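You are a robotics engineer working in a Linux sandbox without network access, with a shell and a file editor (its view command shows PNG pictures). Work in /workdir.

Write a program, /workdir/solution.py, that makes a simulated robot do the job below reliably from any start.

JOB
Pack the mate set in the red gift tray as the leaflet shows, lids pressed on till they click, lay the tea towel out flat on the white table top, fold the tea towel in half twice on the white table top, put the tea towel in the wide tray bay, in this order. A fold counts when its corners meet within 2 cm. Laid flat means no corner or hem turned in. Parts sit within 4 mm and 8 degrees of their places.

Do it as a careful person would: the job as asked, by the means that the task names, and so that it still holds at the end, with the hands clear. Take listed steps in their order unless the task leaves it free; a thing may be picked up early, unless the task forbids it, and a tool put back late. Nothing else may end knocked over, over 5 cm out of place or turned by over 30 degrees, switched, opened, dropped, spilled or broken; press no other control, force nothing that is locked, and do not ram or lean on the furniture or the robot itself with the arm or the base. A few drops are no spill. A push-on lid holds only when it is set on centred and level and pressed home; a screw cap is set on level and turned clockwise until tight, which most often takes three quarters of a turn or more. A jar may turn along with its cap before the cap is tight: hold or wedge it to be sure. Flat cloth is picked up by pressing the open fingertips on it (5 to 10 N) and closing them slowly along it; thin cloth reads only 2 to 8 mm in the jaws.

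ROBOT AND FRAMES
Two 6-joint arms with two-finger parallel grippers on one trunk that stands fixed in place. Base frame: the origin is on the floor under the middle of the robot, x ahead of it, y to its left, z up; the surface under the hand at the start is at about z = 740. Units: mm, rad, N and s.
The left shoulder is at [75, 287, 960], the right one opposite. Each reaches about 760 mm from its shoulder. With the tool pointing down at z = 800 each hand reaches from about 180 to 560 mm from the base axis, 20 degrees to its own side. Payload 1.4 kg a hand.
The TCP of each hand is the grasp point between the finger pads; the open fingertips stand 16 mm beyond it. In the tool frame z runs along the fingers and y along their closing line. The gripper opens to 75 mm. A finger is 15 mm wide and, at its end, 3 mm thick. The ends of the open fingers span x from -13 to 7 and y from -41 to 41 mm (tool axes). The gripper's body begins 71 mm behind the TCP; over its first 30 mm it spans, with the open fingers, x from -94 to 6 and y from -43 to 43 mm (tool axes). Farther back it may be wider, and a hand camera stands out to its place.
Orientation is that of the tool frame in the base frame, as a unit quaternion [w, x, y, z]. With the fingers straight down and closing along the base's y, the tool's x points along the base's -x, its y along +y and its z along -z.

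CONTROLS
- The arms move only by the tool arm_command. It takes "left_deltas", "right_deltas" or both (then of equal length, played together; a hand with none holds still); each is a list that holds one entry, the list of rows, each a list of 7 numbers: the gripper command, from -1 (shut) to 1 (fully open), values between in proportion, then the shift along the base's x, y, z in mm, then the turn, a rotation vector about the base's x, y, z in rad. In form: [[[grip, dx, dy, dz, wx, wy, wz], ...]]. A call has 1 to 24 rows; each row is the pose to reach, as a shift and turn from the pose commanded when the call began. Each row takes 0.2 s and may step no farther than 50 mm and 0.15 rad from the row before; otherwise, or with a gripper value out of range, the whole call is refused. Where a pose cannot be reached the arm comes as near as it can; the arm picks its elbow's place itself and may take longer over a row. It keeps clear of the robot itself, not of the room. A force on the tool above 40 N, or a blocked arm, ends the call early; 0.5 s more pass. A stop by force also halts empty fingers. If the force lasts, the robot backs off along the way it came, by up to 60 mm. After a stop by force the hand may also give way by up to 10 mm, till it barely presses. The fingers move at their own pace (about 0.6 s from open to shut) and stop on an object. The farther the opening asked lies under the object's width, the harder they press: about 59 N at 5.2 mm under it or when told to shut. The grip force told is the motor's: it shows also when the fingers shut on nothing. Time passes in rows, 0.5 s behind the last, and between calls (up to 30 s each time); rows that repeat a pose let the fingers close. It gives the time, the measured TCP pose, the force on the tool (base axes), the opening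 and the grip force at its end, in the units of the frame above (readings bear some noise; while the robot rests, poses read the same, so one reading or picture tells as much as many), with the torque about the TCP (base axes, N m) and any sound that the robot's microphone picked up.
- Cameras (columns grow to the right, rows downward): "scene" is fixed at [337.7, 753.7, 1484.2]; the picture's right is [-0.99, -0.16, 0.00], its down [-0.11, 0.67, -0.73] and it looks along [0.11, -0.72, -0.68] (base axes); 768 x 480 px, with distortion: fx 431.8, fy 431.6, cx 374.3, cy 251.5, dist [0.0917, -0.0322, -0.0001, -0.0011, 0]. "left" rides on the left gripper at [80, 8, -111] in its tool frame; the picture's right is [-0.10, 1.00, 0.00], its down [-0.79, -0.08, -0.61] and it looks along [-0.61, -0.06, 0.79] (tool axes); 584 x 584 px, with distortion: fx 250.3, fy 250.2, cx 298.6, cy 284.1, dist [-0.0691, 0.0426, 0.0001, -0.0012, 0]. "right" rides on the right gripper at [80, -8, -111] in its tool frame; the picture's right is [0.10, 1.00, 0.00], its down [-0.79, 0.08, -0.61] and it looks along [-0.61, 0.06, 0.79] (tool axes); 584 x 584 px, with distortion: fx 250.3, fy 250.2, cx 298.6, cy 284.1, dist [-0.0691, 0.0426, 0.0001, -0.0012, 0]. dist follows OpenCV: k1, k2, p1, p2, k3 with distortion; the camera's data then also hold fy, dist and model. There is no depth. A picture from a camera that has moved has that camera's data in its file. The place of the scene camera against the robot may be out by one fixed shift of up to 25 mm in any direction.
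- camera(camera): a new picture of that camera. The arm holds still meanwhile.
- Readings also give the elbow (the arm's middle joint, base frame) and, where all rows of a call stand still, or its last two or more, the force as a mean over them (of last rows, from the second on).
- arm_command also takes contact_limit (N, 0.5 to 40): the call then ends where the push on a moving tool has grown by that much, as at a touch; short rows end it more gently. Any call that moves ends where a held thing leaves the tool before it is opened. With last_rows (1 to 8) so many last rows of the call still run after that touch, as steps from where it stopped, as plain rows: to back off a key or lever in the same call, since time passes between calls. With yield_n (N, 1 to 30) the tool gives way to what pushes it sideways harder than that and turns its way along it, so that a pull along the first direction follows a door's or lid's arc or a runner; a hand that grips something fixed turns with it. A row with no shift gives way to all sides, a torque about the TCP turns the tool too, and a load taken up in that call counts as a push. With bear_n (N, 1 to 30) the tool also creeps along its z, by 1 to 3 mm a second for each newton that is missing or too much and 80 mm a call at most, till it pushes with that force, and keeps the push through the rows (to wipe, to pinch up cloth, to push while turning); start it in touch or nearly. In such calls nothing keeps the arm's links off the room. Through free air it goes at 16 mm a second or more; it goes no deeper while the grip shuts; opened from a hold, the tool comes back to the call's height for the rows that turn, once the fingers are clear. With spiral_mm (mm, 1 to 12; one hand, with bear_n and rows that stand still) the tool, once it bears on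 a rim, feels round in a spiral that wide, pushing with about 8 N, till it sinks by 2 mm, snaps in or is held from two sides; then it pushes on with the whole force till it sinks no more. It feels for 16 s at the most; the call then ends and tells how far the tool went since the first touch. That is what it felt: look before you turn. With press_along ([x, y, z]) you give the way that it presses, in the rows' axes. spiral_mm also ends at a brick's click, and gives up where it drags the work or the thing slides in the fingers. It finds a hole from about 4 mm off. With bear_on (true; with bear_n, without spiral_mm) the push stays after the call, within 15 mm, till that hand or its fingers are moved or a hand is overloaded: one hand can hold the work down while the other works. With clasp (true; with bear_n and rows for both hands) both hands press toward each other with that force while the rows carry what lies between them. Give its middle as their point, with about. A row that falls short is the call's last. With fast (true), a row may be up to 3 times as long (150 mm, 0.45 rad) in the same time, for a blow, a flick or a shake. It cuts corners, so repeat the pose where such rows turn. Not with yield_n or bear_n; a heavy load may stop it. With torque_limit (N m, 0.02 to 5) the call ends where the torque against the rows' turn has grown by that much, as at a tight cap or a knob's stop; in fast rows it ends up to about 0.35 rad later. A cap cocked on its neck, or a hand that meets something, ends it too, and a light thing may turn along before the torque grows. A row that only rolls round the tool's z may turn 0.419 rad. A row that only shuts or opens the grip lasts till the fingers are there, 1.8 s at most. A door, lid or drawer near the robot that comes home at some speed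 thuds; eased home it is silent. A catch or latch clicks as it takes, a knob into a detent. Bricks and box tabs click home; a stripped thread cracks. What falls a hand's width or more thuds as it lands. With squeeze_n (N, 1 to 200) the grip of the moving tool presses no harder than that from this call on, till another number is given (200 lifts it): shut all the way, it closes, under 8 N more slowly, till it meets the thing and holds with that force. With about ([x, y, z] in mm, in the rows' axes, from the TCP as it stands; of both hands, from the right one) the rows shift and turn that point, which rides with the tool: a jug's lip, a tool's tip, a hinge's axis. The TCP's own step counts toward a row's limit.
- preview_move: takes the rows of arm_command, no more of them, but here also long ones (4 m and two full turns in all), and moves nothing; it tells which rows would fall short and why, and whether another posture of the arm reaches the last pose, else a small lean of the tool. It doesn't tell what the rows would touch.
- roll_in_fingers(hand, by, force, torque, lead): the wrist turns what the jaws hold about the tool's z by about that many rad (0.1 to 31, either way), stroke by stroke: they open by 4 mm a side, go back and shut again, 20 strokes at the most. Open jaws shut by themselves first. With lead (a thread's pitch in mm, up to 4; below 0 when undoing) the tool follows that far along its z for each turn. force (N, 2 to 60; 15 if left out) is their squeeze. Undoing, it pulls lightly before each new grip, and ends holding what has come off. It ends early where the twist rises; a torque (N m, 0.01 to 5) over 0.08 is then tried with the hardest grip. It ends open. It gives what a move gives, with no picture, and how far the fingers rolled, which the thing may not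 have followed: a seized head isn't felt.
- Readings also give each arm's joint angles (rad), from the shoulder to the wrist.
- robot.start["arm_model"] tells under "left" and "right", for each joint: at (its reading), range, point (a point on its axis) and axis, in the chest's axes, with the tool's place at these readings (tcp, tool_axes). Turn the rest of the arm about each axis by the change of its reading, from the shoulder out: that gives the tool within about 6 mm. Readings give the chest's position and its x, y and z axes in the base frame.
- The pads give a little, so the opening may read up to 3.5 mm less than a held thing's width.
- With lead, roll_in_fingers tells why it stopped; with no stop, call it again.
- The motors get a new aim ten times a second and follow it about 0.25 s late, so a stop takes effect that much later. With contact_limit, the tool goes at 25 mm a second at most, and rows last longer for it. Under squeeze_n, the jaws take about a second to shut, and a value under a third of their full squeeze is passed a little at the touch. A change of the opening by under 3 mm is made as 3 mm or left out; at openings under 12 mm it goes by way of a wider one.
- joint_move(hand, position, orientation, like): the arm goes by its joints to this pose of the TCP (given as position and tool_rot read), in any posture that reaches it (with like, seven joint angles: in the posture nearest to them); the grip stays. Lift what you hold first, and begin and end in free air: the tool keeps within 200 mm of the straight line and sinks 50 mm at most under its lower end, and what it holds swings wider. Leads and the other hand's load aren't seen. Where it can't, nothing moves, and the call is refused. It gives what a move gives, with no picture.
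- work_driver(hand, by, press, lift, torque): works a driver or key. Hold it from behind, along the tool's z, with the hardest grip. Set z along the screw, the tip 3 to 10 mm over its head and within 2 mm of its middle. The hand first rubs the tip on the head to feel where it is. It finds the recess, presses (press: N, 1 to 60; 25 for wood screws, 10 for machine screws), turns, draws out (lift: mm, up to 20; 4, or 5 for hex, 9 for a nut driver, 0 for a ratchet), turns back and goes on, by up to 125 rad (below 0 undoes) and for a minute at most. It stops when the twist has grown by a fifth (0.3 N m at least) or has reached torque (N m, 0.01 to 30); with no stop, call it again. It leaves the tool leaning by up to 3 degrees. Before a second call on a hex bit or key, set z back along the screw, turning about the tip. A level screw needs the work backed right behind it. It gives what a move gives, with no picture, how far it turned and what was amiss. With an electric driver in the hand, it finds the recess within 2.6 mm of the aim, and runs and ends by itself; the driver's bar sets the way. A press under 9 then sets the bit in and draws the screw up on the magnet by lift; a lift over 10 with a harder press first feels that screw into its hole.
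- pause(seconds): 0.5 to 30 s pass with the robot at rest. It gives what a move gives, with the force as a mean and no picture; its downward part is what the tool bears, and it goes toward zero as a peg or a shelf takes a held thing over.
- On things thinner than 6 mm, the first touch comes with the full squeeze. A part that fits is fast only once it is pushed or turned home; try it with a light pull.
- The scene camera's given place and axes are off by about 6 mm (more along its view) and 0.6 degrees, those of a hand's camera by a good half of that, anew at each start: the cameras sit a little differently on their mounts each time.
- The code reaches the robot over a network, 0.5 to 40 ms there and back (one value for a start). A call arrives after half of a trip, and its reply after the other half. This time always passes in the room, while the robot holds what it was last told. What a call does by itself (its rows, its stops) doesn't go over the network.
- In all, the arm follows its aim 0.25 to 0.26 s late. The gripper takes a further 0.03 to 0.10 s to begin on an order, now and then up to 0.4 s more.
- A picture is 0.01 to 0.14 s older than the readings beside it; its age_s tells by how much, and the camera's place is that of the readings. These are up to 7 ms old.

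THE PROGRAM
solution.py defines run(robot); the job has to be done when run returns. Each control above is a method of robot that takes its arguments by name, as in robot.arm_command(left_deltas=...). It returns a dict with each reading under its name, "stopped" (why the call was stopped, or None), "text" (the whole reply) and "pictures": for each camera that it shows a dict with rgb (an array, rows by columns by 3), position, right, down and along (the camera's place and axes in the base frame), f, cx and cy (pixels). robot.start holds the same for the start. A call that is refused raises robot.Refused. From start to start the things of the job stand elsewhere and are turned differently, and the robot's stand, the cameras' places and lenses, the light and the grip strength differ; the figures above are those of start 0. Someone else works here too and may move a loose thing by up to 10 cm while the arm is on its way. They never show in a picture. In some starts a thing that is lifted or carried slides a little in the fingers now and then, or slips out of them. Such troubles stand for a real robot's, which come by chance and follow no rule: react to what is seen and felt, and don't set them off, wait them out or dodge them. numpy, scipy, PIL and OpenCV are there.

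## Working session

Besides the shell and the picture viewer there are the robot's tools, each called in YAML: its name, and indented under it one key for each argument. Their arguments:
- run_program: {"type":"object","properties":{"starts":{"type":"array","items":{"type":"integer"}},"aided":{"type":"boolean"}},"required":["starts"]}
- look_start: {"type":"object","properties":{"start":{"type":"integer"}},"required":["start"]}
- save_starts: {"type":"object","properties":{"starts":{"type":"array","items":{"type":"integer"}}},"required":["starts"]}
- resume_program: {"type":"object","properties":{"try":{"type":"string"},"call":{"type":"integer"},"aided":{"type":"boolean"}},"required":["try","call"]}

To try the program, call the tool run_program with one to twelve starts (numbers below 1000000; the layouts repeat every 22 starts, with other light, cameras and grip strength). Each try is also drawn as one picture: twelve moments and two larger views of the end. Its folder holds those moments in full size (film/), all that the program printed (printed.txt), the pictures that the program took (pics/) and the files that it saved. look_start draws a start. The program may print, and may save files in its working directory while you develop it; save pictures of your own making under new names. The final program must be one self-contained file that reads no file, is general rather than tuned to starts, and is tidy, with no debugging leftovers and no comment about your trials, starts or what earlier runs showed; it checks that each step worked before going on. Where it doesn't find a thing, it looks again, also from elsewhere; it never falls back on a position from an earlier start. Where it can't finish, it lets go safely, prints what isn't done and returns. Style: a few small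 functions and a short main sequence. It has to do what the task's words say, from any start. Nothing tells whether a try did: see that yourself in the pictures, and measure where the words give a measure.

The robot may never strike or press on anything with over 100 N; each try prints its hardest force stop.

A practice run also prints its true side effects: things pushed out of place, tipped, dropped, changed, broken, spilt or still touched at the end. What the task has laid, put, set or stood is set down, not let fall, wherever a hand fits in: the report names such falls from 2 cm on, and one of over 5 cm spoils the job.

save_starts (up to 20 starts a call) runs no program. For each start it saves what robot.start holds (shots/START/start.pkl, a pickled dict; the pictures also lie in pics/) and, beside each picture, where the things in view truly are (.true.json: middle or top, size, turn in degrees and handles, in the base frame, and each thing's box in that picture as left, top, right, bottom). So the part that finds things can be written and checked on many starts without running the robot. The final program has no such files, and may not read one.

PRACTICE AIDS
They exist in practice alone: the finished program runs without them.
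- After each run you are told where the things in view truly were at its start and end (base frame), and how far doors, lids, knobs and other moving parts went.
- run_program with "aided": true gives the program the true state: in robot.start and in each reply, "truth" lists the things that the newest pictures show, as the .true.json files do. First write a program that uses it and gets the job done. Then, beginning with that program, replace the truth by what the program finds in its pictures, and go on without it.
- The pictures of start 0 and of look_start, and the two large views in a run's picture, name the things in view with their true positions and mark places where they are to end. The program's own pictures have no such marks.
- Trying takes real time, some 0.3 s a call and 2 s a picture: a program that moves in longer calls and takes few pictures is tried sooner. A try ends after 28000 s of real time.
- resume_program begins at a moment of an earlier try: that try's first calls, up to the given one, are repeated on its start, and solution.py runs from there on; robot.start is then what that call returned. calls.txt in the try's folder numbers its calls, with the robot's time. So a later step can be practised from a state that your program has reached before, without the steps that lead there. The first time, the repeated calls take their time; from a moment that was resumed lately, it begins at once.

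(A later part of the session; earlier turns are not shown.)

```bash
cd /workdir; cat src/parts.py src/pack.py
```

```text
# ---------------------------------------------------------------- the mate set

BOARD_TOP = TABLE + 6
RADIUS = 27.5
HEIGHTS = {"tin": 85.0, "cup": 79.0, "lid": 16.0}
LABEL_EDGES = np.array([2.4, 11.3, 16.7, 74.6])
CUP_PROFILE = np.array([[1.0, 6, 14, 24, 36, 50, 62, 72], [22.3, 24.3, 26.2, 26.5, 26.7, 26.5, 24.1, 24.4]])
CUP_RIM = np.array([73.9, 23.8, 78.9, 20.2])
TINTS = {"green": (-1, 1, 0), "pink": (0, -2, 2), "orange": (0.5, 0.5, -1), "cup": (-1.2, 0.8, -1)}


def paint(view, colour):
    """How much each pixel looks like this colour of the set, from 0 to 1."""
    red, yellow = view.r - view.g, view.g - view.b
    if colour == "green":
        return ramp(-red, 0.0, 0.45) * ramp(yellow, 0, 0.2)
    if colour == "pink":
        return ramp(-yellow - 0.25 * red, -0.01, 0.13) * ramp(red, 0.1, 0.3)
    if colour == "cup":
        return ramp(-view.g, 0.95, 1.25) * ramp(yellow, 0.05, 0.3) * ramp(red, 0.1, 0.3) * ramp(-view.r, 0.5, 0.8)
    return ramp(red, 0.28, 0.48) * ramp(yellow, 0.05, 0.3) * np.maximum(ramp(view.r, -0.9, -0.5), ramp(yellow, 0.8, 1.1))


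def flanks(heights, radii, eye):
    """Where the silhouette of a turned shape touches it: the angle from the eye's side, and both curves."""
    off = np.arccos(np.clip((radii - np.gradient(radii, heights) * (heights - eye[2])) / length(eye[:2]), -1, 1))
    angles = np.arctan2(eye[1], eye[0]) + np.array([off, -off])
    right, left = np.dstack([radii * np.cos(angles), radii * np.sin(angles), [heights] * 2])
    return np.degrees(off), [right, left[::-1]]


def part_outline(kind, colour):
    def outline(view, eye):
        layer, front = view.tint(TINTS[colour]), heading(eye)

        def arc(height, radius, half, middle=front):
            return circle(height * UP, radius, middle - half, middle + half, 16)

        if kind == "tin":
            off, curves = flanks(np.linspace(20, 70, 14), np.full(14, RADIUS), eye)
            curves += [arc(height, RADIUS, 0.85 * off[0])[::(-1) ** k] for k, height in enumerate(LABEL_EDGES)]
        elif kind == "lid":
            off = np.degrees(np.arccos(min(1, RADIUS / length(eye[:2]))))
            curves = [arc(-1.2, 27.7, off), *(arc(15.6, 27.2, 90 - off / 2, front + side * (90 + off / 2)) for side in (1, -1))]
            layer = view.tint((2, -2, 0)) if colour == "orange" else layer
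            return [(points, layer) for points in curves] + [(arc(15.6, 27.2, 0.8 * off), view.g)]
        else:
            heights = np.linspace(1, 70, 24)
            radii = CubicSpline(*CUP_PROFILE)(heights)
            off, curves = flanks(heights, radii, eye)
            curves += [arc(heights[0], radii[0], off[0]), arc(*CUP_RIM[:2], 55)[::-1]]
            return [(points, layer) for points in curves] + [(circle(CUP_RIM[2] * UP, CUP_RIM[3]), -view.g)]
        return [(points, layer) for points in curves]

    return outline


def spot(view, kind, colour, near, reach):
    """The pose of an upright part that stands within reach of a point, or None."""
    steps = np.arange(-reach, reach + 1, 4.0)
    spots = at(near, BOARD_TOP) + np.stack(np.meshgrid(steps, steps, [0]), -1).reshape(-1, 3)
    front = unit((view.eye[0] - spots) * [1, 1, 0])
    axes = np.stack([front, np.cross(UP, front), 0 * front + UP], 1)
    if kind == "lid":
        inside = np.vstack([circle(16 * UP, 20, 0, 315, 8), circle(6 * UP, 26, -40, 40, 3), [[0, 0, 16]]])
        outside = np.vstack([circle(16 * UP, 38, 90, 270, 7), circle(0 * UP, 38, -60, 60, 5)])
    else:
        inside = np.vstack([circle(height * UP, 24, -55, 55, 3) for height in (9, 25, 58, 68)])
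        outside = [[0, y, z] for y in (-38, 38) for z in (20, 40, 60)] + [[42, -15, 0], [42, 15, 0], [-40, 0, 90]]
    layer = (paint(view, colour) - 0.3) * view.free
    score = [sample(layer, view.project(spots[:, None] + np.array(points) @ axes)).mean(1) for points in (inside, outside)]
    score, peaks = score[0] - score[1], []
    while len(peaks) < 3 and score.max() > 0.3:
        apart = length(spots - spots[score.argmax()])
        peaks.append(spots[(score > score.max() - 0.08) & (apart < 25)].mean(0))
        score[apart < 40] = 0
    middle, pose, share = HEIGHTS[kind] / 2 * UP, None, 0
    for lean in [np.zeros(3), *circle(0, 0.18, 0, 300, 6)]:
        for peak in peaks:
            if share < 0.8:
                guess = peak + middle - turn(lean) @ middle, turn(lean)
                found = settle(view, kind, colour, guess, [10, 10, 1.5, 4, 4, 0])
                if found[1] > share and found[0][1][2, 2] > 0.95 and abs(found[0][0][2] - BOARD_TOP) < 12:
                    pose, share = found
    SCORE[:] = len(peaks), share  #D
    return pose if share > 0.5 else None


def settle(view, kind, colour, guess, spread):
    """The best fit of a part near a guess of its pose, and the share of its outline that was found."""
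    scale = 1000 / length(guess[0] - view.eye[0])
    return max((fit([view], part_outline(kind, colour), guess, spread, [*np.round(scale * np.array(first)), 3, 2])
                for first in ([1], [2, 1], [3.5, 2, 1])), key=lambda found: found[1])


def grounds(view):
    """How much each pixel looks like the board, and like the tray rather than its red gleam on steel."""
    red = cv2.morphologyEx(view.r - view.g, cv2.MORPH_OPEN, np.ones((5, 5)))
    return ramp(view.g - view.b, 0.05, 0.45), ramp(red, 0.25, 1.1)


def straw_outline(view, eye):
    """The straw lies along its x, with the bulb at the positive end."""
    across, layer = unit(np.cross(eye, [1, 0, 0])) * np.sign(eye[2]), -np.maximum(*grounds(view))
    angles = np.radians(np.linspace(-125, 125, 22))[:, None]
    bulb = [66.5, 0, 0] + 11 * np.cos(angles) * [1, 0, 0] + 6.7 * np.sin(angles) * across
    return [(line([-74, 0, 0], [52, 0, 0], 24)[::side] - side * 3.6 * across, layer) for side in (1, -1)] + [(bulb, layer)]


def spot_straw(view, near, reach):
    """The pose of the straw if it lies within reach of a point and at about that height, or None."""
    steps = np.arange(-reach - 100, reach + 101, 2.0)
    spots = np.stack(np.meshgrid(steps, steps, [0], indexing="ij"), -1)[:, :, 0]
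    layers = [np.float32(sample((0.4 - layer) * view.free, view.project(near + spots))) for layer in grounds(view)]
    inner, best = spots[reach // 2:-(reach // 2), reach // 2:-(reach // 2)], []
    for yaw in np.radians(np.arange(0, 360, 3)):
        x, y = np.moveaxis((inner @ about(2, yaw))[..., :2], 2, 0)
        beyond = np.minimum(np.hypot(np.maximum(np.abs(x) - 74, 0), y) - 3.5, np.hypot(np.maximum(np.abs(x - 66) - 4, 0), y) - 7)
        inside, *sides = (np.float32(mask / mask.sum()) for mask in (beyond < 0, *((np.abs(beyond - 5) < 3) & (side * y > 0) for side in (1, -1))))
        for layer in layers:
            score = np.minimum(*(cv2.matchTemplate(layer, inside - side, cv2.TM_CCORR) for side in sides))
            best.append((score.max(), yaw, steps[50 + np.array(np.unravel_index(score.argmax(), score.shape))]))
    best.sort(key=lambda entry: -entry[0])
    fits = [(*fit([view], straw_outline, (near + at(shift, 0), about(2, yaw + flip * np.pi)), [6, 6, 0.3, 0, 0.3, 4]), flip)
            for _, yaw, shift in best[:2] for flip in (0, 1)]
    pose, share, _ = max(fits, key=lambda found: found[1] - 0.1 * found[2])
    SCORE[:] = round(float(best[0][0]), 2), round(float(share), 2)  #D
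    return pose if share > (0.3 if reach < 100 else 0.5) and best[0][0] > 0.25 else None


# ---------------------------------------------------------------- packing the set

PARTS = [(kind, colour) for kind in ("tin", "lid") for colour in ("green", "pink", "orange")] + [("cup", "cup")]
PAD = np.array([-3.0, 0.0, 10.0])
GRIP_HEIGHTS = {"tin": 56, "cup": 47, "lid": 11}
SEAT_HEIGHTS = {"tin": TRAY_FLOOR, "cup": TRAY_FLOOR, "lid": TRAY_FLOOR + 78}
STRAW_SEAT = np.array([-90.0, -122.6, 29.0]), about(2, np.pi / 2)
STRAW_GRIP = np.array([-3.0, 0, 8]), np.diag([1.0, -1, -1])
SURVEY_LOOKS = [(130, 90, 230, -10, 32), (130, -100, 230, 10, 32), (90, 0, 290, 0, 25), (150, 190, 230, -20, 35),
                (150, -200, 230, 20, 35), (-40, -20, 280, 0, 8)]
HAND_BALLS = np.array([(x, side * y, z, radius) for side in (1, -1) for x, y, z, radius in (
    (4, 35, 12, 4), (-4, 35, 12, 4), (2, 37, -3, 4), (-14, 37, -3, 4), (0, 40, -22, 7), (-26, 40, -22, 7),
    (-4, 46, -42, 10), (-38, 46, -42, 10), (-10, 30, -84, 17), (-45, 30, -84, 17), (-80, 30, -84, 17),
    (-20, 50, -115, 25), (-70, 50, -115, 25), (80, 14, -120, 28), (35, 0, -125, 25), (60, 0, -70, 6), (42, 0, -35, 6))])


class Bench:
    """What is known about the tray and the parts of the set."""

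    def __init__(self, arm, tray):
        self.arm, self.tray, self.poses, self.packed = arm, tray, {}, []

    def tops(self, *left_out):
        return np.reshape([placed(pose, HEIGHTS[key[0]] * UP) for key, pose in self.poses.items() if key not in left_out], (-1, 3))

    def seat(self, key, tray=None):
        return joined(tray or self.tray, (at(RINGS[key[1]], SEAT_HEIGHTS[key[0]]), np.eye(3)))

    def look_for(self, view, keys):
        """Notes where these parts are now, as far as the picture shows them. Returns those that it shows."""
        seen = {key: spot(view, *key, *((self.poses[key][0], 130) if key in self.poses else (self.tray[0] + [200, 0, 0], 380)))
                for key in keys}
        say('look_for', {k: p and p[0] for k, p in seen.items()})  #D
        seen = {key: pose for key, pose in seen.items() if pose}
        self.poses.update(seen)
        return list(seen)

    def survey(self, keys):
        """Looks from one place after another until these parts are found."""
        for key in keys:
            self.poses.pop(key, None)
        for *offset, yaw, tilt in SURVEY_LOOKS:
            if missing := [key for key in keys if key not in self.poses]:
                self.look_for(look_from(self.arm, placed(self.tray, offset), yaw, tilt), missing)

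    def tray_in(self, view):
        """The tray's pose as this picture shows it; looks from higher up if the tray has been moved."""
        for key, pose in self.poses.items():
            view.hide(placed(pose, np.vstack([circle(z * UP, RADIUS + 2.5) for z in (20 * (key in self.packed), HEIGHTS[key[0]] + 2)])))
        pose, share = max((fit([view], tray_outline, self.tray, [8, 8, 3, 1, 1, 2], reaches) for reaches in ((10, 5, 3, 2), (24, 12, 6, 3, 2))),
                          key=lambda found: found[1])
        say('tray_in', pose[0], np.degrees(turn_vector(pose[1])), round(share, 2))  #D
        if share < 0.4:
            return None
        self.place_tray(pose)
        return pose

    def place_tray(self, pose):
        self.tray = at(pose[0], TABLE), about(2, np.radians(heading(pose[1][:, 0])))
        self.poses.update({key: self.seat(key) for key in self.packed})

    def find_tray_again(self):
        rise(self.arm, 930)
        for *offset, yaw, tilt in TRAY_LOOKS[self.arm.name]:
            if pose := find_tray(look_from(self.arm, self.tray[0] + offset + 40 * UP, yaw, tilt), self.tray[0], 0.45):
                return self.place_tray(pose)
        raise Trouble("the tray is not to be seen")


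def clearance(pose, tops):
    """How far the hand and its camera's view stay from the table, the robot and parts with these tops."""
    centres = placed(pose, HAND_BALLS[:, :3])
    offsets = centres[:, None] - tops
    apart = np.hypot(np.maximum(length(offsets[..., :2]) - RADIUS, 0), np.maximum(offsets[..., 2], 0))
    plate = length(np.maximum(np.c_[centres[:, 0] - 145, np.abs(centres[:, 1]) - 475, 835 - centres[:, 2]], 0))
    return (np.c_[apart, centres[:, 2] - TABLE + 8, plate].min(1) - HAND_BALLS[:, 3]).min()


def handiest(arm, poses, tops):
    """Of these poses of the hand, the least awkward one that is in reach and clear of the other parts."""
    def cost(pose):
        joints = np.degrees(arm.joints(*pose))
        lean = np.degrees(np.arccos(-pose[1][2, 2]))
        return lean + 0.15 * abs(joints[5]) + 0.2 * abs(joints[4]) + 4 * max(0, 12 - clearance(pose, tops))

    poses = [(p, f) for p, f in poses if arm.reaches(p, f, 0.07) and arm.reaches(p + 50 * UP, f)]
    if not poses:
        raise Trouble(f"it is out of the {arm.name} hand's reach")
    return min(poses, key=cost)


def rise(arm, height):
    if arm.point[2] < height - 5:
        move(arm, at(arm.point, height), within=20)


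def cross_to(arm, goal, tops, hanging):
    """Takes the hand, and what hangs that far below it, over the parts that stand in its way."""
    way = line(arm.point, goal[0], 20)
    in_way = length(way[:, None, :2] - tops[:, :2]).min(0) < 90
    height = max(max([TABLE + 36, *tops[in_way, 2]]) + 14 + hanging, goal[0][2])
    return travel({arm: [(at(arm.point, max(height, arm.point[2])), arm.frame), (at(goal[0], height), goal[1]), goal]})


def grip_on(point, frame):
    return point - frame @ PAD, frame


def come_over(bench, key):
    """Brings the open hand over a part, following it if it is moved. Returns the frame for the grip, or None."""
    arm, kind = bench.arm, key[0]
    for _ in range(5):
        before = bench.poses[key]
        point = placed(before, GRIP_HEIGHTS[kind] * UP)
        frames = [facing(arm.bearing(point) + yaw, tilt) for yaw in range(-60, 61, 10) for tilt in range(0, 56, 3)]
        hand, frame = handiest(arm, [grip_on(point, frame) for frame in frames], bench.tops(key))
        hover = at(hand, before[0][2] + HEIGHTS[kind] + 45) + 20 * unit(at(frame[:, 0], 0))
        cross_to(arm, (hover, frame), bench.tops(), 20)
        TAG[0] = 'hover ' + ' '.join(key)  #D
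        if key not in bench.look_for(View(arm), [other for other in bench.poses if other == key or other[0] != "lid" and other not in bench.packed]):
            return None
        if length(bench.poses[key][0] - before[0]) < 15:
            return frame
    return None


def take(bench, key):
    """Grips a part. Returns its pose in the hand, or None."""
    arm, kind = bench.arm, key[0]
    arm.gap = 72
    if (frame := come_over(bench, key)) is None:
        return None
    for above in (HEIGHTS[kind] - GRIP_HEIGHTS[kind] + 16, 0):
        before = bench.poses[key]
        move(arm, *grip_on(placed(before, GRIP_HEIGHTS[kind] * UP) + above * UP, frame), step=15, within=4)
        TAG[0] = 'at ' + ' '.join(key)  #D
        if bench.look_for(View(arm), [key]) and length(bench.poses[key][0] - before[0]) > 15:
            return None
    move(arm, *grip_on(placed(bench.poses[key], GRIP_HEIGHTS[kind] * UP), frame), within=4)
    fingers({arm: 0}, rows=4)
    if not holds(arm):
        return None
    held = joined(undone(arm.pose()), bench.poses[key])
    held = held[0] - [0, placed(held, GRIP_HEIGHTS[kind] * UP)[1], 0], held[1]
    TAG[0] = 'shut ' + ' '.join(key)  #D
    return in_hand(View(arm), key, held, 0.55)


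def holds(arm):
    return 44 < arm.opening < 60


def in_hand(view, key, held, least):
    """The pose of a held part in the hand: as the picture shows it if it does, else as it was."""
    pose, share = settle(view, *key, joined(view.hand, held), [3, 3, 2, 2, 2, 0] if key[0] == "tin" else [2, 2, 1, 1, 1, 0])
    seen = joined(undone(view.hand), pose)
    say('in_hand', seen[0], seen[0] - held[0], np.degrees(turn_vector(seen[1] @ held[1].T)), round(share, 2))  #D
    return seen if share > least else held


def way_in(kind, seat, forward_way):
    """Poses and pushes that lead a part into its seat. A tin goes in tipped, its leading edge first."""
    if kind == "lid":
        return [((placed(seat, z * UP), seat[1]), push) for z, push in
                ((14, 0), (11, 0), (8, 0), (6, 1), (4, 3), (2, 6), (1, 10), (1, 15), (1, 20), (0, 24), (0, 28), (0, 28), (0, 28))]
    if kind == "cup":
        return [((placed(seat, z * UP), seat[1]), push) for z, push in zip(np.linspace(28, -1, 12), np.linspace(0, 3, 12))]
    steps = [(-4.5, 27, 10, 0), (-4.5, 18, 10, 0), (2, 15.5, 10, 1), (2, 12, 0, 2), (0, -1, 0, 3), (0, -1, 0, 3)]
    way = []
    for ahead, height, tip, push in [steps[0], *np.vstack([line(*pair, 5)[1:] for pair in zip(steps, steps[1:])])][:-2]:
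        tipped = turn(np.cross(UP, forward_way) * np.radians(tip))
        way.append(((placed(seat, height * UP) + (RADIUS + ahead) * forward_way - tipped @ forward_way * RADIUS, tipped @ seat[1]), push))
    return way


def put_in(bench, key, held):
    """Carries a held part to its seat and puts it in. Tells whether it went home."""
    arm, kind = bench.arm, key[0]
    tops, seat = bench.tops(key, ("tin", key[1])), bench.seat(key)
    spun = [joined((seat[0], about(2, np.radians(spin))), undone(held)) for spin in range(0, 360, 8)]
    spin = seat[1].T @ handiest(arm, spun, tops)[1] @ held[1]

    def rows_for(tray):
        seat = joined(bench.seat(key, tray), (np.zeros(3), spin))
        way = way_in(kind, seat, -unit(at(joined(seat, undone(held))[1][:, 0], 0)))
        return [joined(pose, undone(held)) for pose, _ in way], [push for _, push in way]

    for attempt in range(5):
        point, frame = rows_for(bench.tray)[0][0]
        if length((point - arm.point)[:2]) > 25:
            cross_to(arm, (point + 14 * UP, frame), bench.tops(key), arm.point[2] - joined(arm.pose(), held)[0][2] + 4)
        else:
            move(arm, at(arm.point, point[2] + 8), step=15)
        for look in range(5):
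            if not holds(arm):
                return False
            TAG[0] = 'over ' + ' '.join(key)  #D
            view = View(arm)
            held = in_hand(view, key, held, 0.6 if kind == "tin" else 0.8)
            bench.poses[key] = joined(view.hand, held)
            if not (tray := bench.tray_in(view)):
                bench.find_tray_again()
                break
            rows, pushes = rows_for(tray)
            miss = placed(rows[0], held[0]) - bench.poses[key][0]
            say('miss', miss, true_miss(key))  #D
            if look == 4 or length(miss[:2]) < 2 and abs(miss[2]) < 6:
                reply = play({arm: rows}, pushes=pushes)
                short = joined(arm.pose(), held)[0][2] - bench.seat(key, tray)[0][2]
                say('short', short)  #D
                ease(arm)
                if "snap" in reply["text"] if kind == "lid" else short < 5 and holds(arm):
                    return True
                break
            move(arm, *rows[0], step=10, within=20)
    return False


def let_go(arm, gap):
    fingers({arm: gap})
    move(arm, arm.point + 55 * UP, step=20, within=20)


def pack_part(bench, key):
    arm = bench.arm
    for _ in range(5):
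        if key not in bench.poses:
            bench.survey([key])
        if key in bench.poses and (held := take(bench, key)) and put_in(bench, key, held):
            TAG[0] = 'in ' + ' '.join(key); View(arm); say('true', true_miss(key))  #D
            let_go(arm, 68)
            TAG[0] = 'done ' + ' '.join(key); View(arm); say('DONE', key, true_miss(key))  #D
            bench.packed.append(key)
            bench.poses[key] = bench.seat(key)
            return
        if holds(arm) and arm.gap < 40:
            raise Trouble(f"the {key[1]} {key[0]} does not go home")
        let_go(arm, 72)
        bench.poses.pop(key, None)
    raise Trouble(f"the {key[1]} {key[0]} could not be picked up")


def rolled(bench, straw, held):
    """The handiest pose of the hand that holds the straw so; the straw may roll about its own axis."""
    poses = [joined((straw[0], straw[1] @ about(0, np.radians(roll))), undone(held)) for roll in range(-40, 41, 2)]
    return handiest(bench.arm, poses, bench.tops())


def find_straw(bench):
    for *offset, yaw, tilt in SURVEY_LOOKS[1:] + SURVEY_LOOKS[:1]:
        view = look_from(bench.arm, placed(bench.tray, offset), yaw, tilt)
        for height in (30, 9):
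            if straw := spot_straw(view, placed(bench.tray, [130, -40, height]), 300):
                return straw
    raise Trouble("the straw is not to be seen")


def take_straw(bench, straw):
    """Grips the straw. Returns its pose in the hand, or None."""
    arm = bench.arm
    arm.gap = 36
    for above in (55, 22):
        point, frame = rolled(bench, straw, STRAW_GRIP)
        cross_to(arm, (point + above * UP, frame), bench.tops(), 20)
        TAG[0] = 'hover straw'  #D
        before, straw = straw, spot_straw(View(arm), straw[0], 60)
        say('straw', straw and straw[0], SCORE)  #D
        if not straw or above < 30 and length(straw[0] - before[0]) > 15:
            return None
    move(arm, *rolled(bench, straw, STRAW_GRIP), step=10, within=3)
    fingers({arm: 0}, rows=4)
    held = joined(undone(arm.pose()), straw)
    return (held[0] * [1, 0, 1], STRAW_GRIP[1]) if arm.opening > 3 else None


def lay_straw(bench, held):
    """Lays the held straw in the clips."""
    arm = bench.arm
    point, frame = rolled(bench, joined(bench.tray, STRAW_SEAT), held)
    cross_to(arm, (point + 22 * UP, frame), bench.tops(), 25)
    for look in range(5):
        if arm.opening < 3:
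            return
        TAG[0] = 'over straw'  #D
        view = View(arm)
        straw, share = fit([view], straw_outline, joined(view.hand, held), [4, 0.5, 1.5, 0, 2, 0.5], (10, 4, 2))
        held = joined(undone(view.hand), straw) if share > 0.3 else held
        view.hide(placed(straw, np.vstack([circle([x, 0, 0], 8) for x in (-75, 72)])))
        if not (tray := bench.tray_in(view)):
            bench.find_tray_again()
            return lay_straw(bench, held)
        point, frame = rolled(bench, joined(tray, STRAW_SEAT), held)
        say('miss', point - arm.point, held[0], share, true_miss('straw'))  #D
        if look and length((point - arm.point)[:2]) < 1.5:
            break
        move(arm, point + 11 * UP, frame, step=10, within=20)
    play({arm: [(point + z * UP, frame) for z in (8, 5, 2, 0, -2, -2)]}, pushes=0)
    ease(arm)


def pack_straw(bench):
    arm, straw = bench.arm, None
    for _ in range(5):
        if held := take_straw(bench, straw or find_straw(bench)):
            lay_straw(bench, held)
        let_go(arm, 30)
        TAG[0] = 'done straw'  #D
        view = View(arm)
        straw = spot_straw(view, placed(bench.tray, STRAW_SEAT[0]), 40)
        seat = joined(bench.tray_in(view) or bench.tray, STRAW_SEAT)
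        say('DONE straw', straw and placed(undone(seat), straw[0]), SCORE, true_miss('straw'))  #D
        if straw and length((straw[0] - seat[0])[:2]) < 2.6 and straw[1][:, 0] @ seat[1][:, 0] > 0.997:
            return
    raise Trouble("the straw does not lie in its clips")


def pack_set(bench):
    bench.survey(PARTS)
    for key in PARTS:
        pack_part(bench, key)
    pack_straw(bench)
```

```bash
cd /workdir; cat dev/off.py dev/c1.py dev/show.py dev/sc.py dev/r1.py dev/r2.py; ls runs runs/012*
```

```text
"""offline harness: load src parts, rebuild Views from logs"""
import sys,pickle,cv2,glob,types,numpy as np
from mont import mont
np.set_printoptions(precision=1,suppress=True,linewidth=200)
def load(*parts):
    m=types.ModuleType('S');m.FITS=[];m.SCORE=[0,0];m.keep=m.note=lambda *a,**k:None;m.say=lambda *a:None
    for p in parts:exec(compile(open(f'/workdir/src/{p}.py').read(),p+'.py','exec'),m.__dict__)
    return m
class Rob:
    def __init__(s,start):s.start=start;s.pic=None
    def camera(s,camera):return dict(pictures={camera:s.pic})
def start(n):return pickle.load(open(f'/workdir/shots/{n}/start.pkl','rb'))
def view(S,arm,pic):
    arm.robot.pic=pic;return S.View(arm)
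def log(run):
    L=pickle.load(open(glob.glob(f'/workdir/runs/{run}')[0]+'/log.pkl','rb'))
    for e in L:
        if e['pic']['rgb'].ndim<3:e['pic']['rgb']=cv2.imdecode(e['pic']['rgb'],1)
    return L
def replay(S,e):
    arm=S.Arm.__new__(S.Arm);arm.__dict__.update(e['arm']);arm.robot=Rob(None);v=view(S,arm,e['pic']);v.raw=e['pic']['rgb'];return v
def canvas(v,sc=2,gamma=.75):
    im=getattr(v,'raw',v.rgb*190);im=(np.clip(im/255.,0,1)**gamma*255).astype(np.uint8)
    return cv2.resize(im[...,::-1],None,fx=sc,fy=sc,interpolation=cv2.INTER_CUBIC)
def dots(im,uv,sc=2,col=(0,255,255),r=1):
    for u in (np.reshape(uv,(-1,2))+.5)*sc-.5:
        if abs(u).max()<5000:cv2.circle(im,(int(u[0]*16),int(u[1]*16)),int(16*r),col,-1,cv2.LINE_AA,4)
    return im
def drawfit(S,v,pose,sc=2,im=None,k=-1):
    im=canvas(v,sc) if im is None else im;found,hit=S.FITS[k];i=0
    for w,P,px,n in found:
        h=hit[i:i+len(P)];i+=len(P)
        if w is v:uv=v.project(S.placed(pose,P));dots(im,uv[h],sc,(0,255,0));dots(im,uv[~h],sc,(255,0,255))
    return im
def crop(im,uv,r,sc=2):
    u,w=(np.array(uv)*sc).astype(int);r=int(r*sc);return cv2.getRectSubPix(im,(2*r,2*r),(float(u),float(w)))
def th(e,n):return next((t for t in e['truth'] or [] if t['name']==n),None)
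from off import *
import re
S=load('core','vision','tray')
np.set_printoptions(precision=2)
def frame(run):
    t=open(glob.glob(f'/workdir/runs/{run}')[0]+'/log.txt').read();m=re.search(r'^cal \[([^\]]*)\]',t,re.M);return np.array(m.group(1).split(),float)
N={'green yerba tin':('tin','green'),'pink sugar tin':('tin','pink'),'orange coffee tin':('tin','orange'),'wooden mate cup':('cup','cup'),'green tin lid':('lid','green'),'pink tin lid':('lid','pink'),'orange tin lid':('lid','orange')}
def data(run):
    L=log(run);est=frame(run);t0=next(th(e,'red gift tray') for e in L if th(e,'red gift tray'))['centre']
    for e in L:e['d']=est-S.at(t0,740)
    return L
if __name__=='__main__':
  C={};im=np.full((600,900,3),255,np.uint8)
  for s in(0,3,7,12):
    for e in data(f'008_start{s}')[8:]:
        if not e['tag'].startswith(('survey','hover','near','up','done')):continue
        v=replay(S,e)
        for t in e['truth']:
            if t['name'] in N and t['tilt']<12:
                c=t['centre']+e['d'];u=S.unit(S.at(v.eye[0]-c,0));k=N[t['name']]
                P=c+np.array([u*27+[0,0,z] for z in(-15,15,20)]) if k[0]!='lid' else S.circle(c+[0,0,8],12,count=6)
                if v.shows(P).all():
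                    uv=v.project(P);C.setdefault(k,[]).append([np.median(S.sample(l,uv)) for l in(v.r-v.g,v.g-v.b,v.r)])
            if t['name']=='mate set board':
                P=np.array([t['centre']+e['d']+[-72,y,-12] for y in(-190,-30,60,130)])
                if v.shows(P).all():C.setdefault(('board',),[]).append([np.median(S.sample(l,v.project(P))) for l in(v.r-v.g,v.g-v.b,v.r)])
        sub=(v.free>0)&(np.random.rand(584,584)<.004)
        for a,b,c in zip((v.r-v.g)[sub],(v.g-v.b)[sub],v.raw[sub]):cv2.circle(im,(int(450+a*250),int(430-b*200)),1,tuple(int(x) for x in c[::-1]),-1)
  for k,c in C.items():print(k,len(c),np.percentile(c,[8,50,92],axis=0).T.round(2).tolist())
  for a in np.arange(-1.5,2.1,.5):cv2.line(im,(int(450+a*250),0),(int(450+a*250),600),(200,200,200));cv2.line(im,(0,int(430-a*200)),(900,int(430-a*200)),(200,200,200))
  cv2.imwrite('../v/a.png',im)
import sys,pickle,cv2,glob
from mont import mont
def pics(run):
    L=pickle.load(open(glob.glob(f'/workdir/runs/{run}')[0]+'/log.pkl','rb'))
    for e in L:e['pic']['rgb']=cv2.imdecode(e['pic']['rgb'],1)
    return L
if __name__=='__main__':
    cols,w=int(sys.argv[1]),int(sys.argv[2]);ims=[];labs=[]
    for a in sys.argv[3:]:
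        run,_,sel=a.partition(':');L=pics(run)
        if sel in('scene','left','right'):I=[i for i,e in enumerate(L) if e['cam']==sel]
        elif sel.startswith('@'):I=[i for i,e in enumerate(L) if e['tag'].startswith(sel[1:])]
        elif '-' in sel[1:] and ',' not in sel:a,b=sel.split('-');I=range(int(a),min(int(b)+1,len(L)))
        elif sel:I=[int(s)%len(L) for s in sel.split(',')]
        else:I=range(len(L))
        for i in I:
            im=L[i]['pic']['rgb'][...,::-1]
            if L[i]['cam']!='scene':im=im[:400]
            ims.append(im);labs.append(f"{run.split('start')[-1]}:{i} {L[i]['cam'][0]} {L[i]['tag']}")
    mont(ims,'/workdir/v/a.png',cols,w,labs)
"""sc.py cols width run:tagsubstr,... : crops of scene pictures round the work area"""
from off import *
S=load('core','vision')
cols,w=int(sys.argv[1]),int(sys.argv[2]);ims=[];labs=[]
for a in sys.argv[3:]:
    run,_,sel=a.partition(':')
    for i,e in enumerate(log(run)):
        if e['cam']!='scene' or (sel and not any(s in e['tag'] for s in sel.split(','))):continue
        p=e['pic'];P,R=S.camera_pose(p);K=np.array([[p['f'],0,p['cx']],[0,p['fy'],p['cy']],[0,0,1]])
        X=np.array([[x,y,z] for x,y,z in((150,-200,740),(620,-200,740),(150,480,740),(620,480,740),(420,100,1050))],float)
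        uv=cv2.projectPoints((X-P)@R,np.zeros(3),np.zeros(3),K,np.array(p['dist']))[0][:,0];lo,hi=np.maximum(uv.min(0),0),np.minimum(uv.max(0),p['rgb'].shape[1::-1]);c=(lo+hi)/2;r=max(hi-lo)/2
        ims.append(cv2.resize(cv2.getRectSubPix(p['rgb'][...,::-1].copy(),(int(2*r),int(2*r)),tuple(map(float,c))),(w,w),interpolation=cv2.INTER_CUBIC));labs.append(f"{run.split('start')[-1]}:{i} {e['tag']}")
mont(ims,'../v/a.png',cols,None,labs)
from c1 import *
S=load('core','vision','tray')
ims=[];labs=[]
def rect(v,c,r,px=1.,z=742):
    st=np.arange(-r,r,px);g=np.stack(np.meshgrid(-st,-st,[0],indexing='ij'),-1)[:,:,0]+S.at(c,z);uv=v.project(g).astype(np.float32)
    f=lambda l:cv2.remap(np.float32(l),uv[...,0],uv[...,1],cv2.INTER_LINEAR)
    return f(v.rgb),f(v.free),f,lambda p:((c[:2]+r-np.array(p)[...,:2])/px)[...,::-1]
if __name__=='__main__':
  for run,i in(('012_start0',8),('012_start3',8),('012_start7',9),('012_start6',9),('012_start0',21),('012_start0',16),('012_start6',21),('012_start0',34)):
    e=data(run)[i];v=replay(S,e);t=th(e,'tea towel');c=t['centre']+e['d']
    rgb,free,f,to=rect(v,c,200 if i<10 else 300,1 if i<10 else 1.5)
    im=np.uint8(np.clip(rgb[...,::-1]*190,0,255)).copy();dots(im,to(np.array(t['own_corners'])+e['d']),1,(0,0,255),2);ims.append(im)
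    y=f(cv2.GaussianBlur(v.g-v.b,(0,0),1.2));y2=f(cv2.GaussianBlur(v.r-v.b,(0,0),1.2))
    ims.append(np.uint8(np.clip(np.dstack([y*0+100,y*1200+100,y2*1200+100]),0,255)*free[...,None]))
  mont(ims,'../v/a.png',4,400)
from r1 import *
np.set_printoptions(precision=1)
for run,i in(('012_start0',21),('012_start0',22),('012_start0',16)):
    e=data(run)[i];v=replay(S,e);c=np.array([400,120,742.])
    rgb,free,f,to=rect(v,c,330,.5);m=np.uint8((f(v.g-v.b)>.32)&(f(v.g-v.r)>0)&(free>.5))
    n,lab,st,ce=cv2.connectedComponentsWithStats(m);D=[]
    for k in range(1,n):
        P=c[:2]+330-.5*np.argwhere(lab==k);w,V=np.linalg.eigh(np.cov(P.T)) if len(P)>800 else (0,0)
        if 800<len(P)<2600:D.append((*P.mean(0),*(4*np.sqrt(w)),len(P)/4))
    D=np.array(D);print(np.median(D[:,2:],0));d=S.length(D[:,None,:2]-D[:,:2]);print(np.median(d[(d>55)&(d<73)]),np.median(d[(d>78)&(d<95)]))
    if i<22:
        a=D[D[:,:2]@([1,1] if i==21 else [-1,1.5])==(D[:,:2]@([1,1] if i==21 else [-1,1.5])).min()][0,:2];dd=S.length(D[:,:2]-a);b=D[(dd>55)&(dd<73)][0,:2];u=S.unit(S.at(a-b,0));w=np.cross(S.UP,u)
        w*=np.sign(w[0])*(-1 if i==21 else 1);t=np.arange(0,120,.5)[:,None];a=S.at(a,742)
        pr=lambda P:S.sample(v.g-v.b,v.project(P))>.32
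        print('stripes from dot',t[1:][np.diff(pr(a+t*u))].ravel(),'end',t[1:][np.diff(pr(a+71*u+t*w))].ravel())
        br=S.sample(v.g,v.project(a+t*u));print('edge',t[170:,0][np.abs(np.gradient(br))[170:].argmax()])
runs:
003_start0
004_start0
005_start17
005_start3
005_start6
006_start0
006_start10
006_start7
007_start0
007_start12
007_start3
007_start7
008_start0
008_start12
008_start3
008_start7
009_start0
009_start3
010_start0
010_start3
011_start0
011_start12
011_start3
011_start7
012_start0
012_start3
012_start6
012_start7

runs/012_start0:
calls.txt
film
film.png
log.pkl
log.txt
pics
printed.txt
solution.py

runs/012_start3:
calls.txt
film
film.png
log.pkl
log.txt
pics
printed.txt
solution.py

runs/012_start6:
calls.txt
film
film.png
log.pkl
log.txt
pics
printed.txt
solution.py

runs/012_start7:
calls.txt
film
film.png
log.pkl
log.txt
pics
printed.txt
solution.py
```

```bash
cd /workdir/dev; python3 sc.py 6 300 012_start0; cp ../v/a.png ../v/b.png; python3 r1.py; grep -n "^PIC" ../runs/012_start0/log.txt | cut -c1-150
```

```text
2:PIC 0 right cal
5:PIC 1 right cal
8:PIC 2 right cal
11:PIC 3 right cal
16:PIC 4 left cal
19:PIC 5 left cal
22:PIC 6 left cal
25:PIC 7 left cal
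29:PIC 8 left T start [[357, 121, 741], [512, 183, 741], [450, 93, 749], [258, 61, 741]] 0.17 822.0
31:PIC 9 left T start [[357, 121, 741], [512, 183, 741], [450, 93, 749], [258, 61, 741]] 0.17 822.0
32:PIC 10 scene start [[357, 121, 741], [512, 183, 741], [450, 93, 749], [258, 61, 741]] 0.17 822.0
37:PIC 11 right T pinched [[357, 121, 741], [512, 184, 741], [450, 90, 741], [263, 56, 741]] 0.17 820.0
39:PIC 12 scene drag [[360, 88, 741], [445, 196, 741], [469, -21, 741], [312, -152, 760]] 0.27 822.0
42:PIC 13 left T pinched [[360, 87, 741], [438, 187, 764], [469, -23, 741], [311, -152, 760]] 0.28 822.0
45:PIC 14 scene diag up [[430, 7, 815], [418, 377, 1075], [327, 131, 858], [424, -139, 1028]] 0.27 1093.0
52:PIC 15 scene diag down [[558, 8, 741], [307, 387, 776], [486, 129, 742], [348, -149, 756]] 0.46 791.0
56:PIC 16 right T tips [[557, 18, 741], [309, 395, 775], [490, 142, 742], [329, -114, 757]] 0.54 776.0
57:PIC 17 scene tips [[557, 18, 741], [309, 395, 775], [490, 142, 742], [329, -114, 757]] 0.54 776.0
60:PIC 18 right T pinched [[537, 31, 749], [310, 395, 775], [490, 144, 742], [331, -116, 753]] 0.54 776.0
63:PIC 19 scene edge up [[409, -104, 1116], [417, 327, 1132], [403, 337, 788], [386, -124, 778]] 0.07 1132.0
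70:PIC 20 scene edge down [[279, -110, 749], [278, 319, 764], [504, 309, 743], [546, -123, 741]] 0.74 775.0
77:PIC 21 left T flat [[253, -118, 756], [258, 331, 748], [504, 309, 742], [546, -123, 741]] 0.8 775.0
78:PIC 22 right T flat [[253, -118, 756], [258, 331, 748], [504, 309, 742], [546, -123, 741]] 0.8 775.0
79:PIC 23 scene flat [[253, -118, 756], [258, 331, 748], [504, 309, 742], [546, -123, 741]] 0.8 775.0
87:PIC 24 left T pinched [[269, -126, 751], [272, 315, 758], [504, 309, 747], [547, -124, 741]] 0.8 782.0
88:PIC 25 right T pinched [[269, -126, 751], [272, 315, 758], [504, 309, 747], [547, -124, 741]] 0.8 782.0
91:PIC 26 scene fold1 held [[538, -123, 746], [498, 295, 757], [504, 309, 744], [551, -124, 741]] 0.44 784.0
92:PIC 27 right T fold1 held [[538, -123, 746], [498, 295, 757], [504, 309, 744], [551, -124, 741]] 0.44 784.0
99:PIC 28 left T fold1 [[523, -126, 749], [527, 281, 743], [504, 309, 743], [550, -124, 741]] 0.44 773.0
100:PIC 29 right T fold1 [[523, -126, 749], [527, 281, 743], [504, 309, 743], [550, -124, 741]] 0.44 773.0
101:PIC 30 scene fold1 [[523, -126, 749], [527, 281, 743], [504, 309, 743], [550, -124, 741]] 0.44 773.0
105:PIC 31 left T pinched [[511, -120, 755], [521, 285, 764], [502, 312, 741], [548, -122, 741]] 0.45 780.0
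109:PIC 32 scene fold2 held [[509, -123, 758], [500, -103, 747], [457, 107, 762], [549, -122, 741]] 0.26 778.0
114:PIC 33 left T fold2 [[510, -123, 758], [500, -102, 747], [458, 108, 761], [549, -122, 741]] 0.26 781.0
115:PIC 34 right T fold2 [[510, -123, 758], [500, -102, 747], [458, 108, 761], [549, -122, 741]] 0.26 781.0
116:PIC 35 scene fold2 [[510, -123, 758], [500, -102, 747], [458, 108, 761], [549, -122, 741]] 0.26 781.0
120:PIC 36 right T pinched [[500, -122, 756], [492, -101, 746], [456, 72, 751], [548, -120, 741]] 0.25 782.0
122:PIC 37 scene carry [[498, -62, 796], [465, -65, 781], [446, -42, 1007], [513, -16, 765]] 0.1 1036.0
125:PIC 38 scene bay held [[477, -289, 767], [481, -331, 761], [272, -303, 765], [446, -278, 746]] 0.19 803.0
129:PIC 39 right T bay [[477, -289, 766], [482, -330, 761], [242, -295, 749], [446, -278, 746]] 0.2 803.0
130:PIC 40 scene bay [[477, -289, 766], [482, -330, 761], [242, -295, 749], [446, -278, 746]] 0.2 803.0
```

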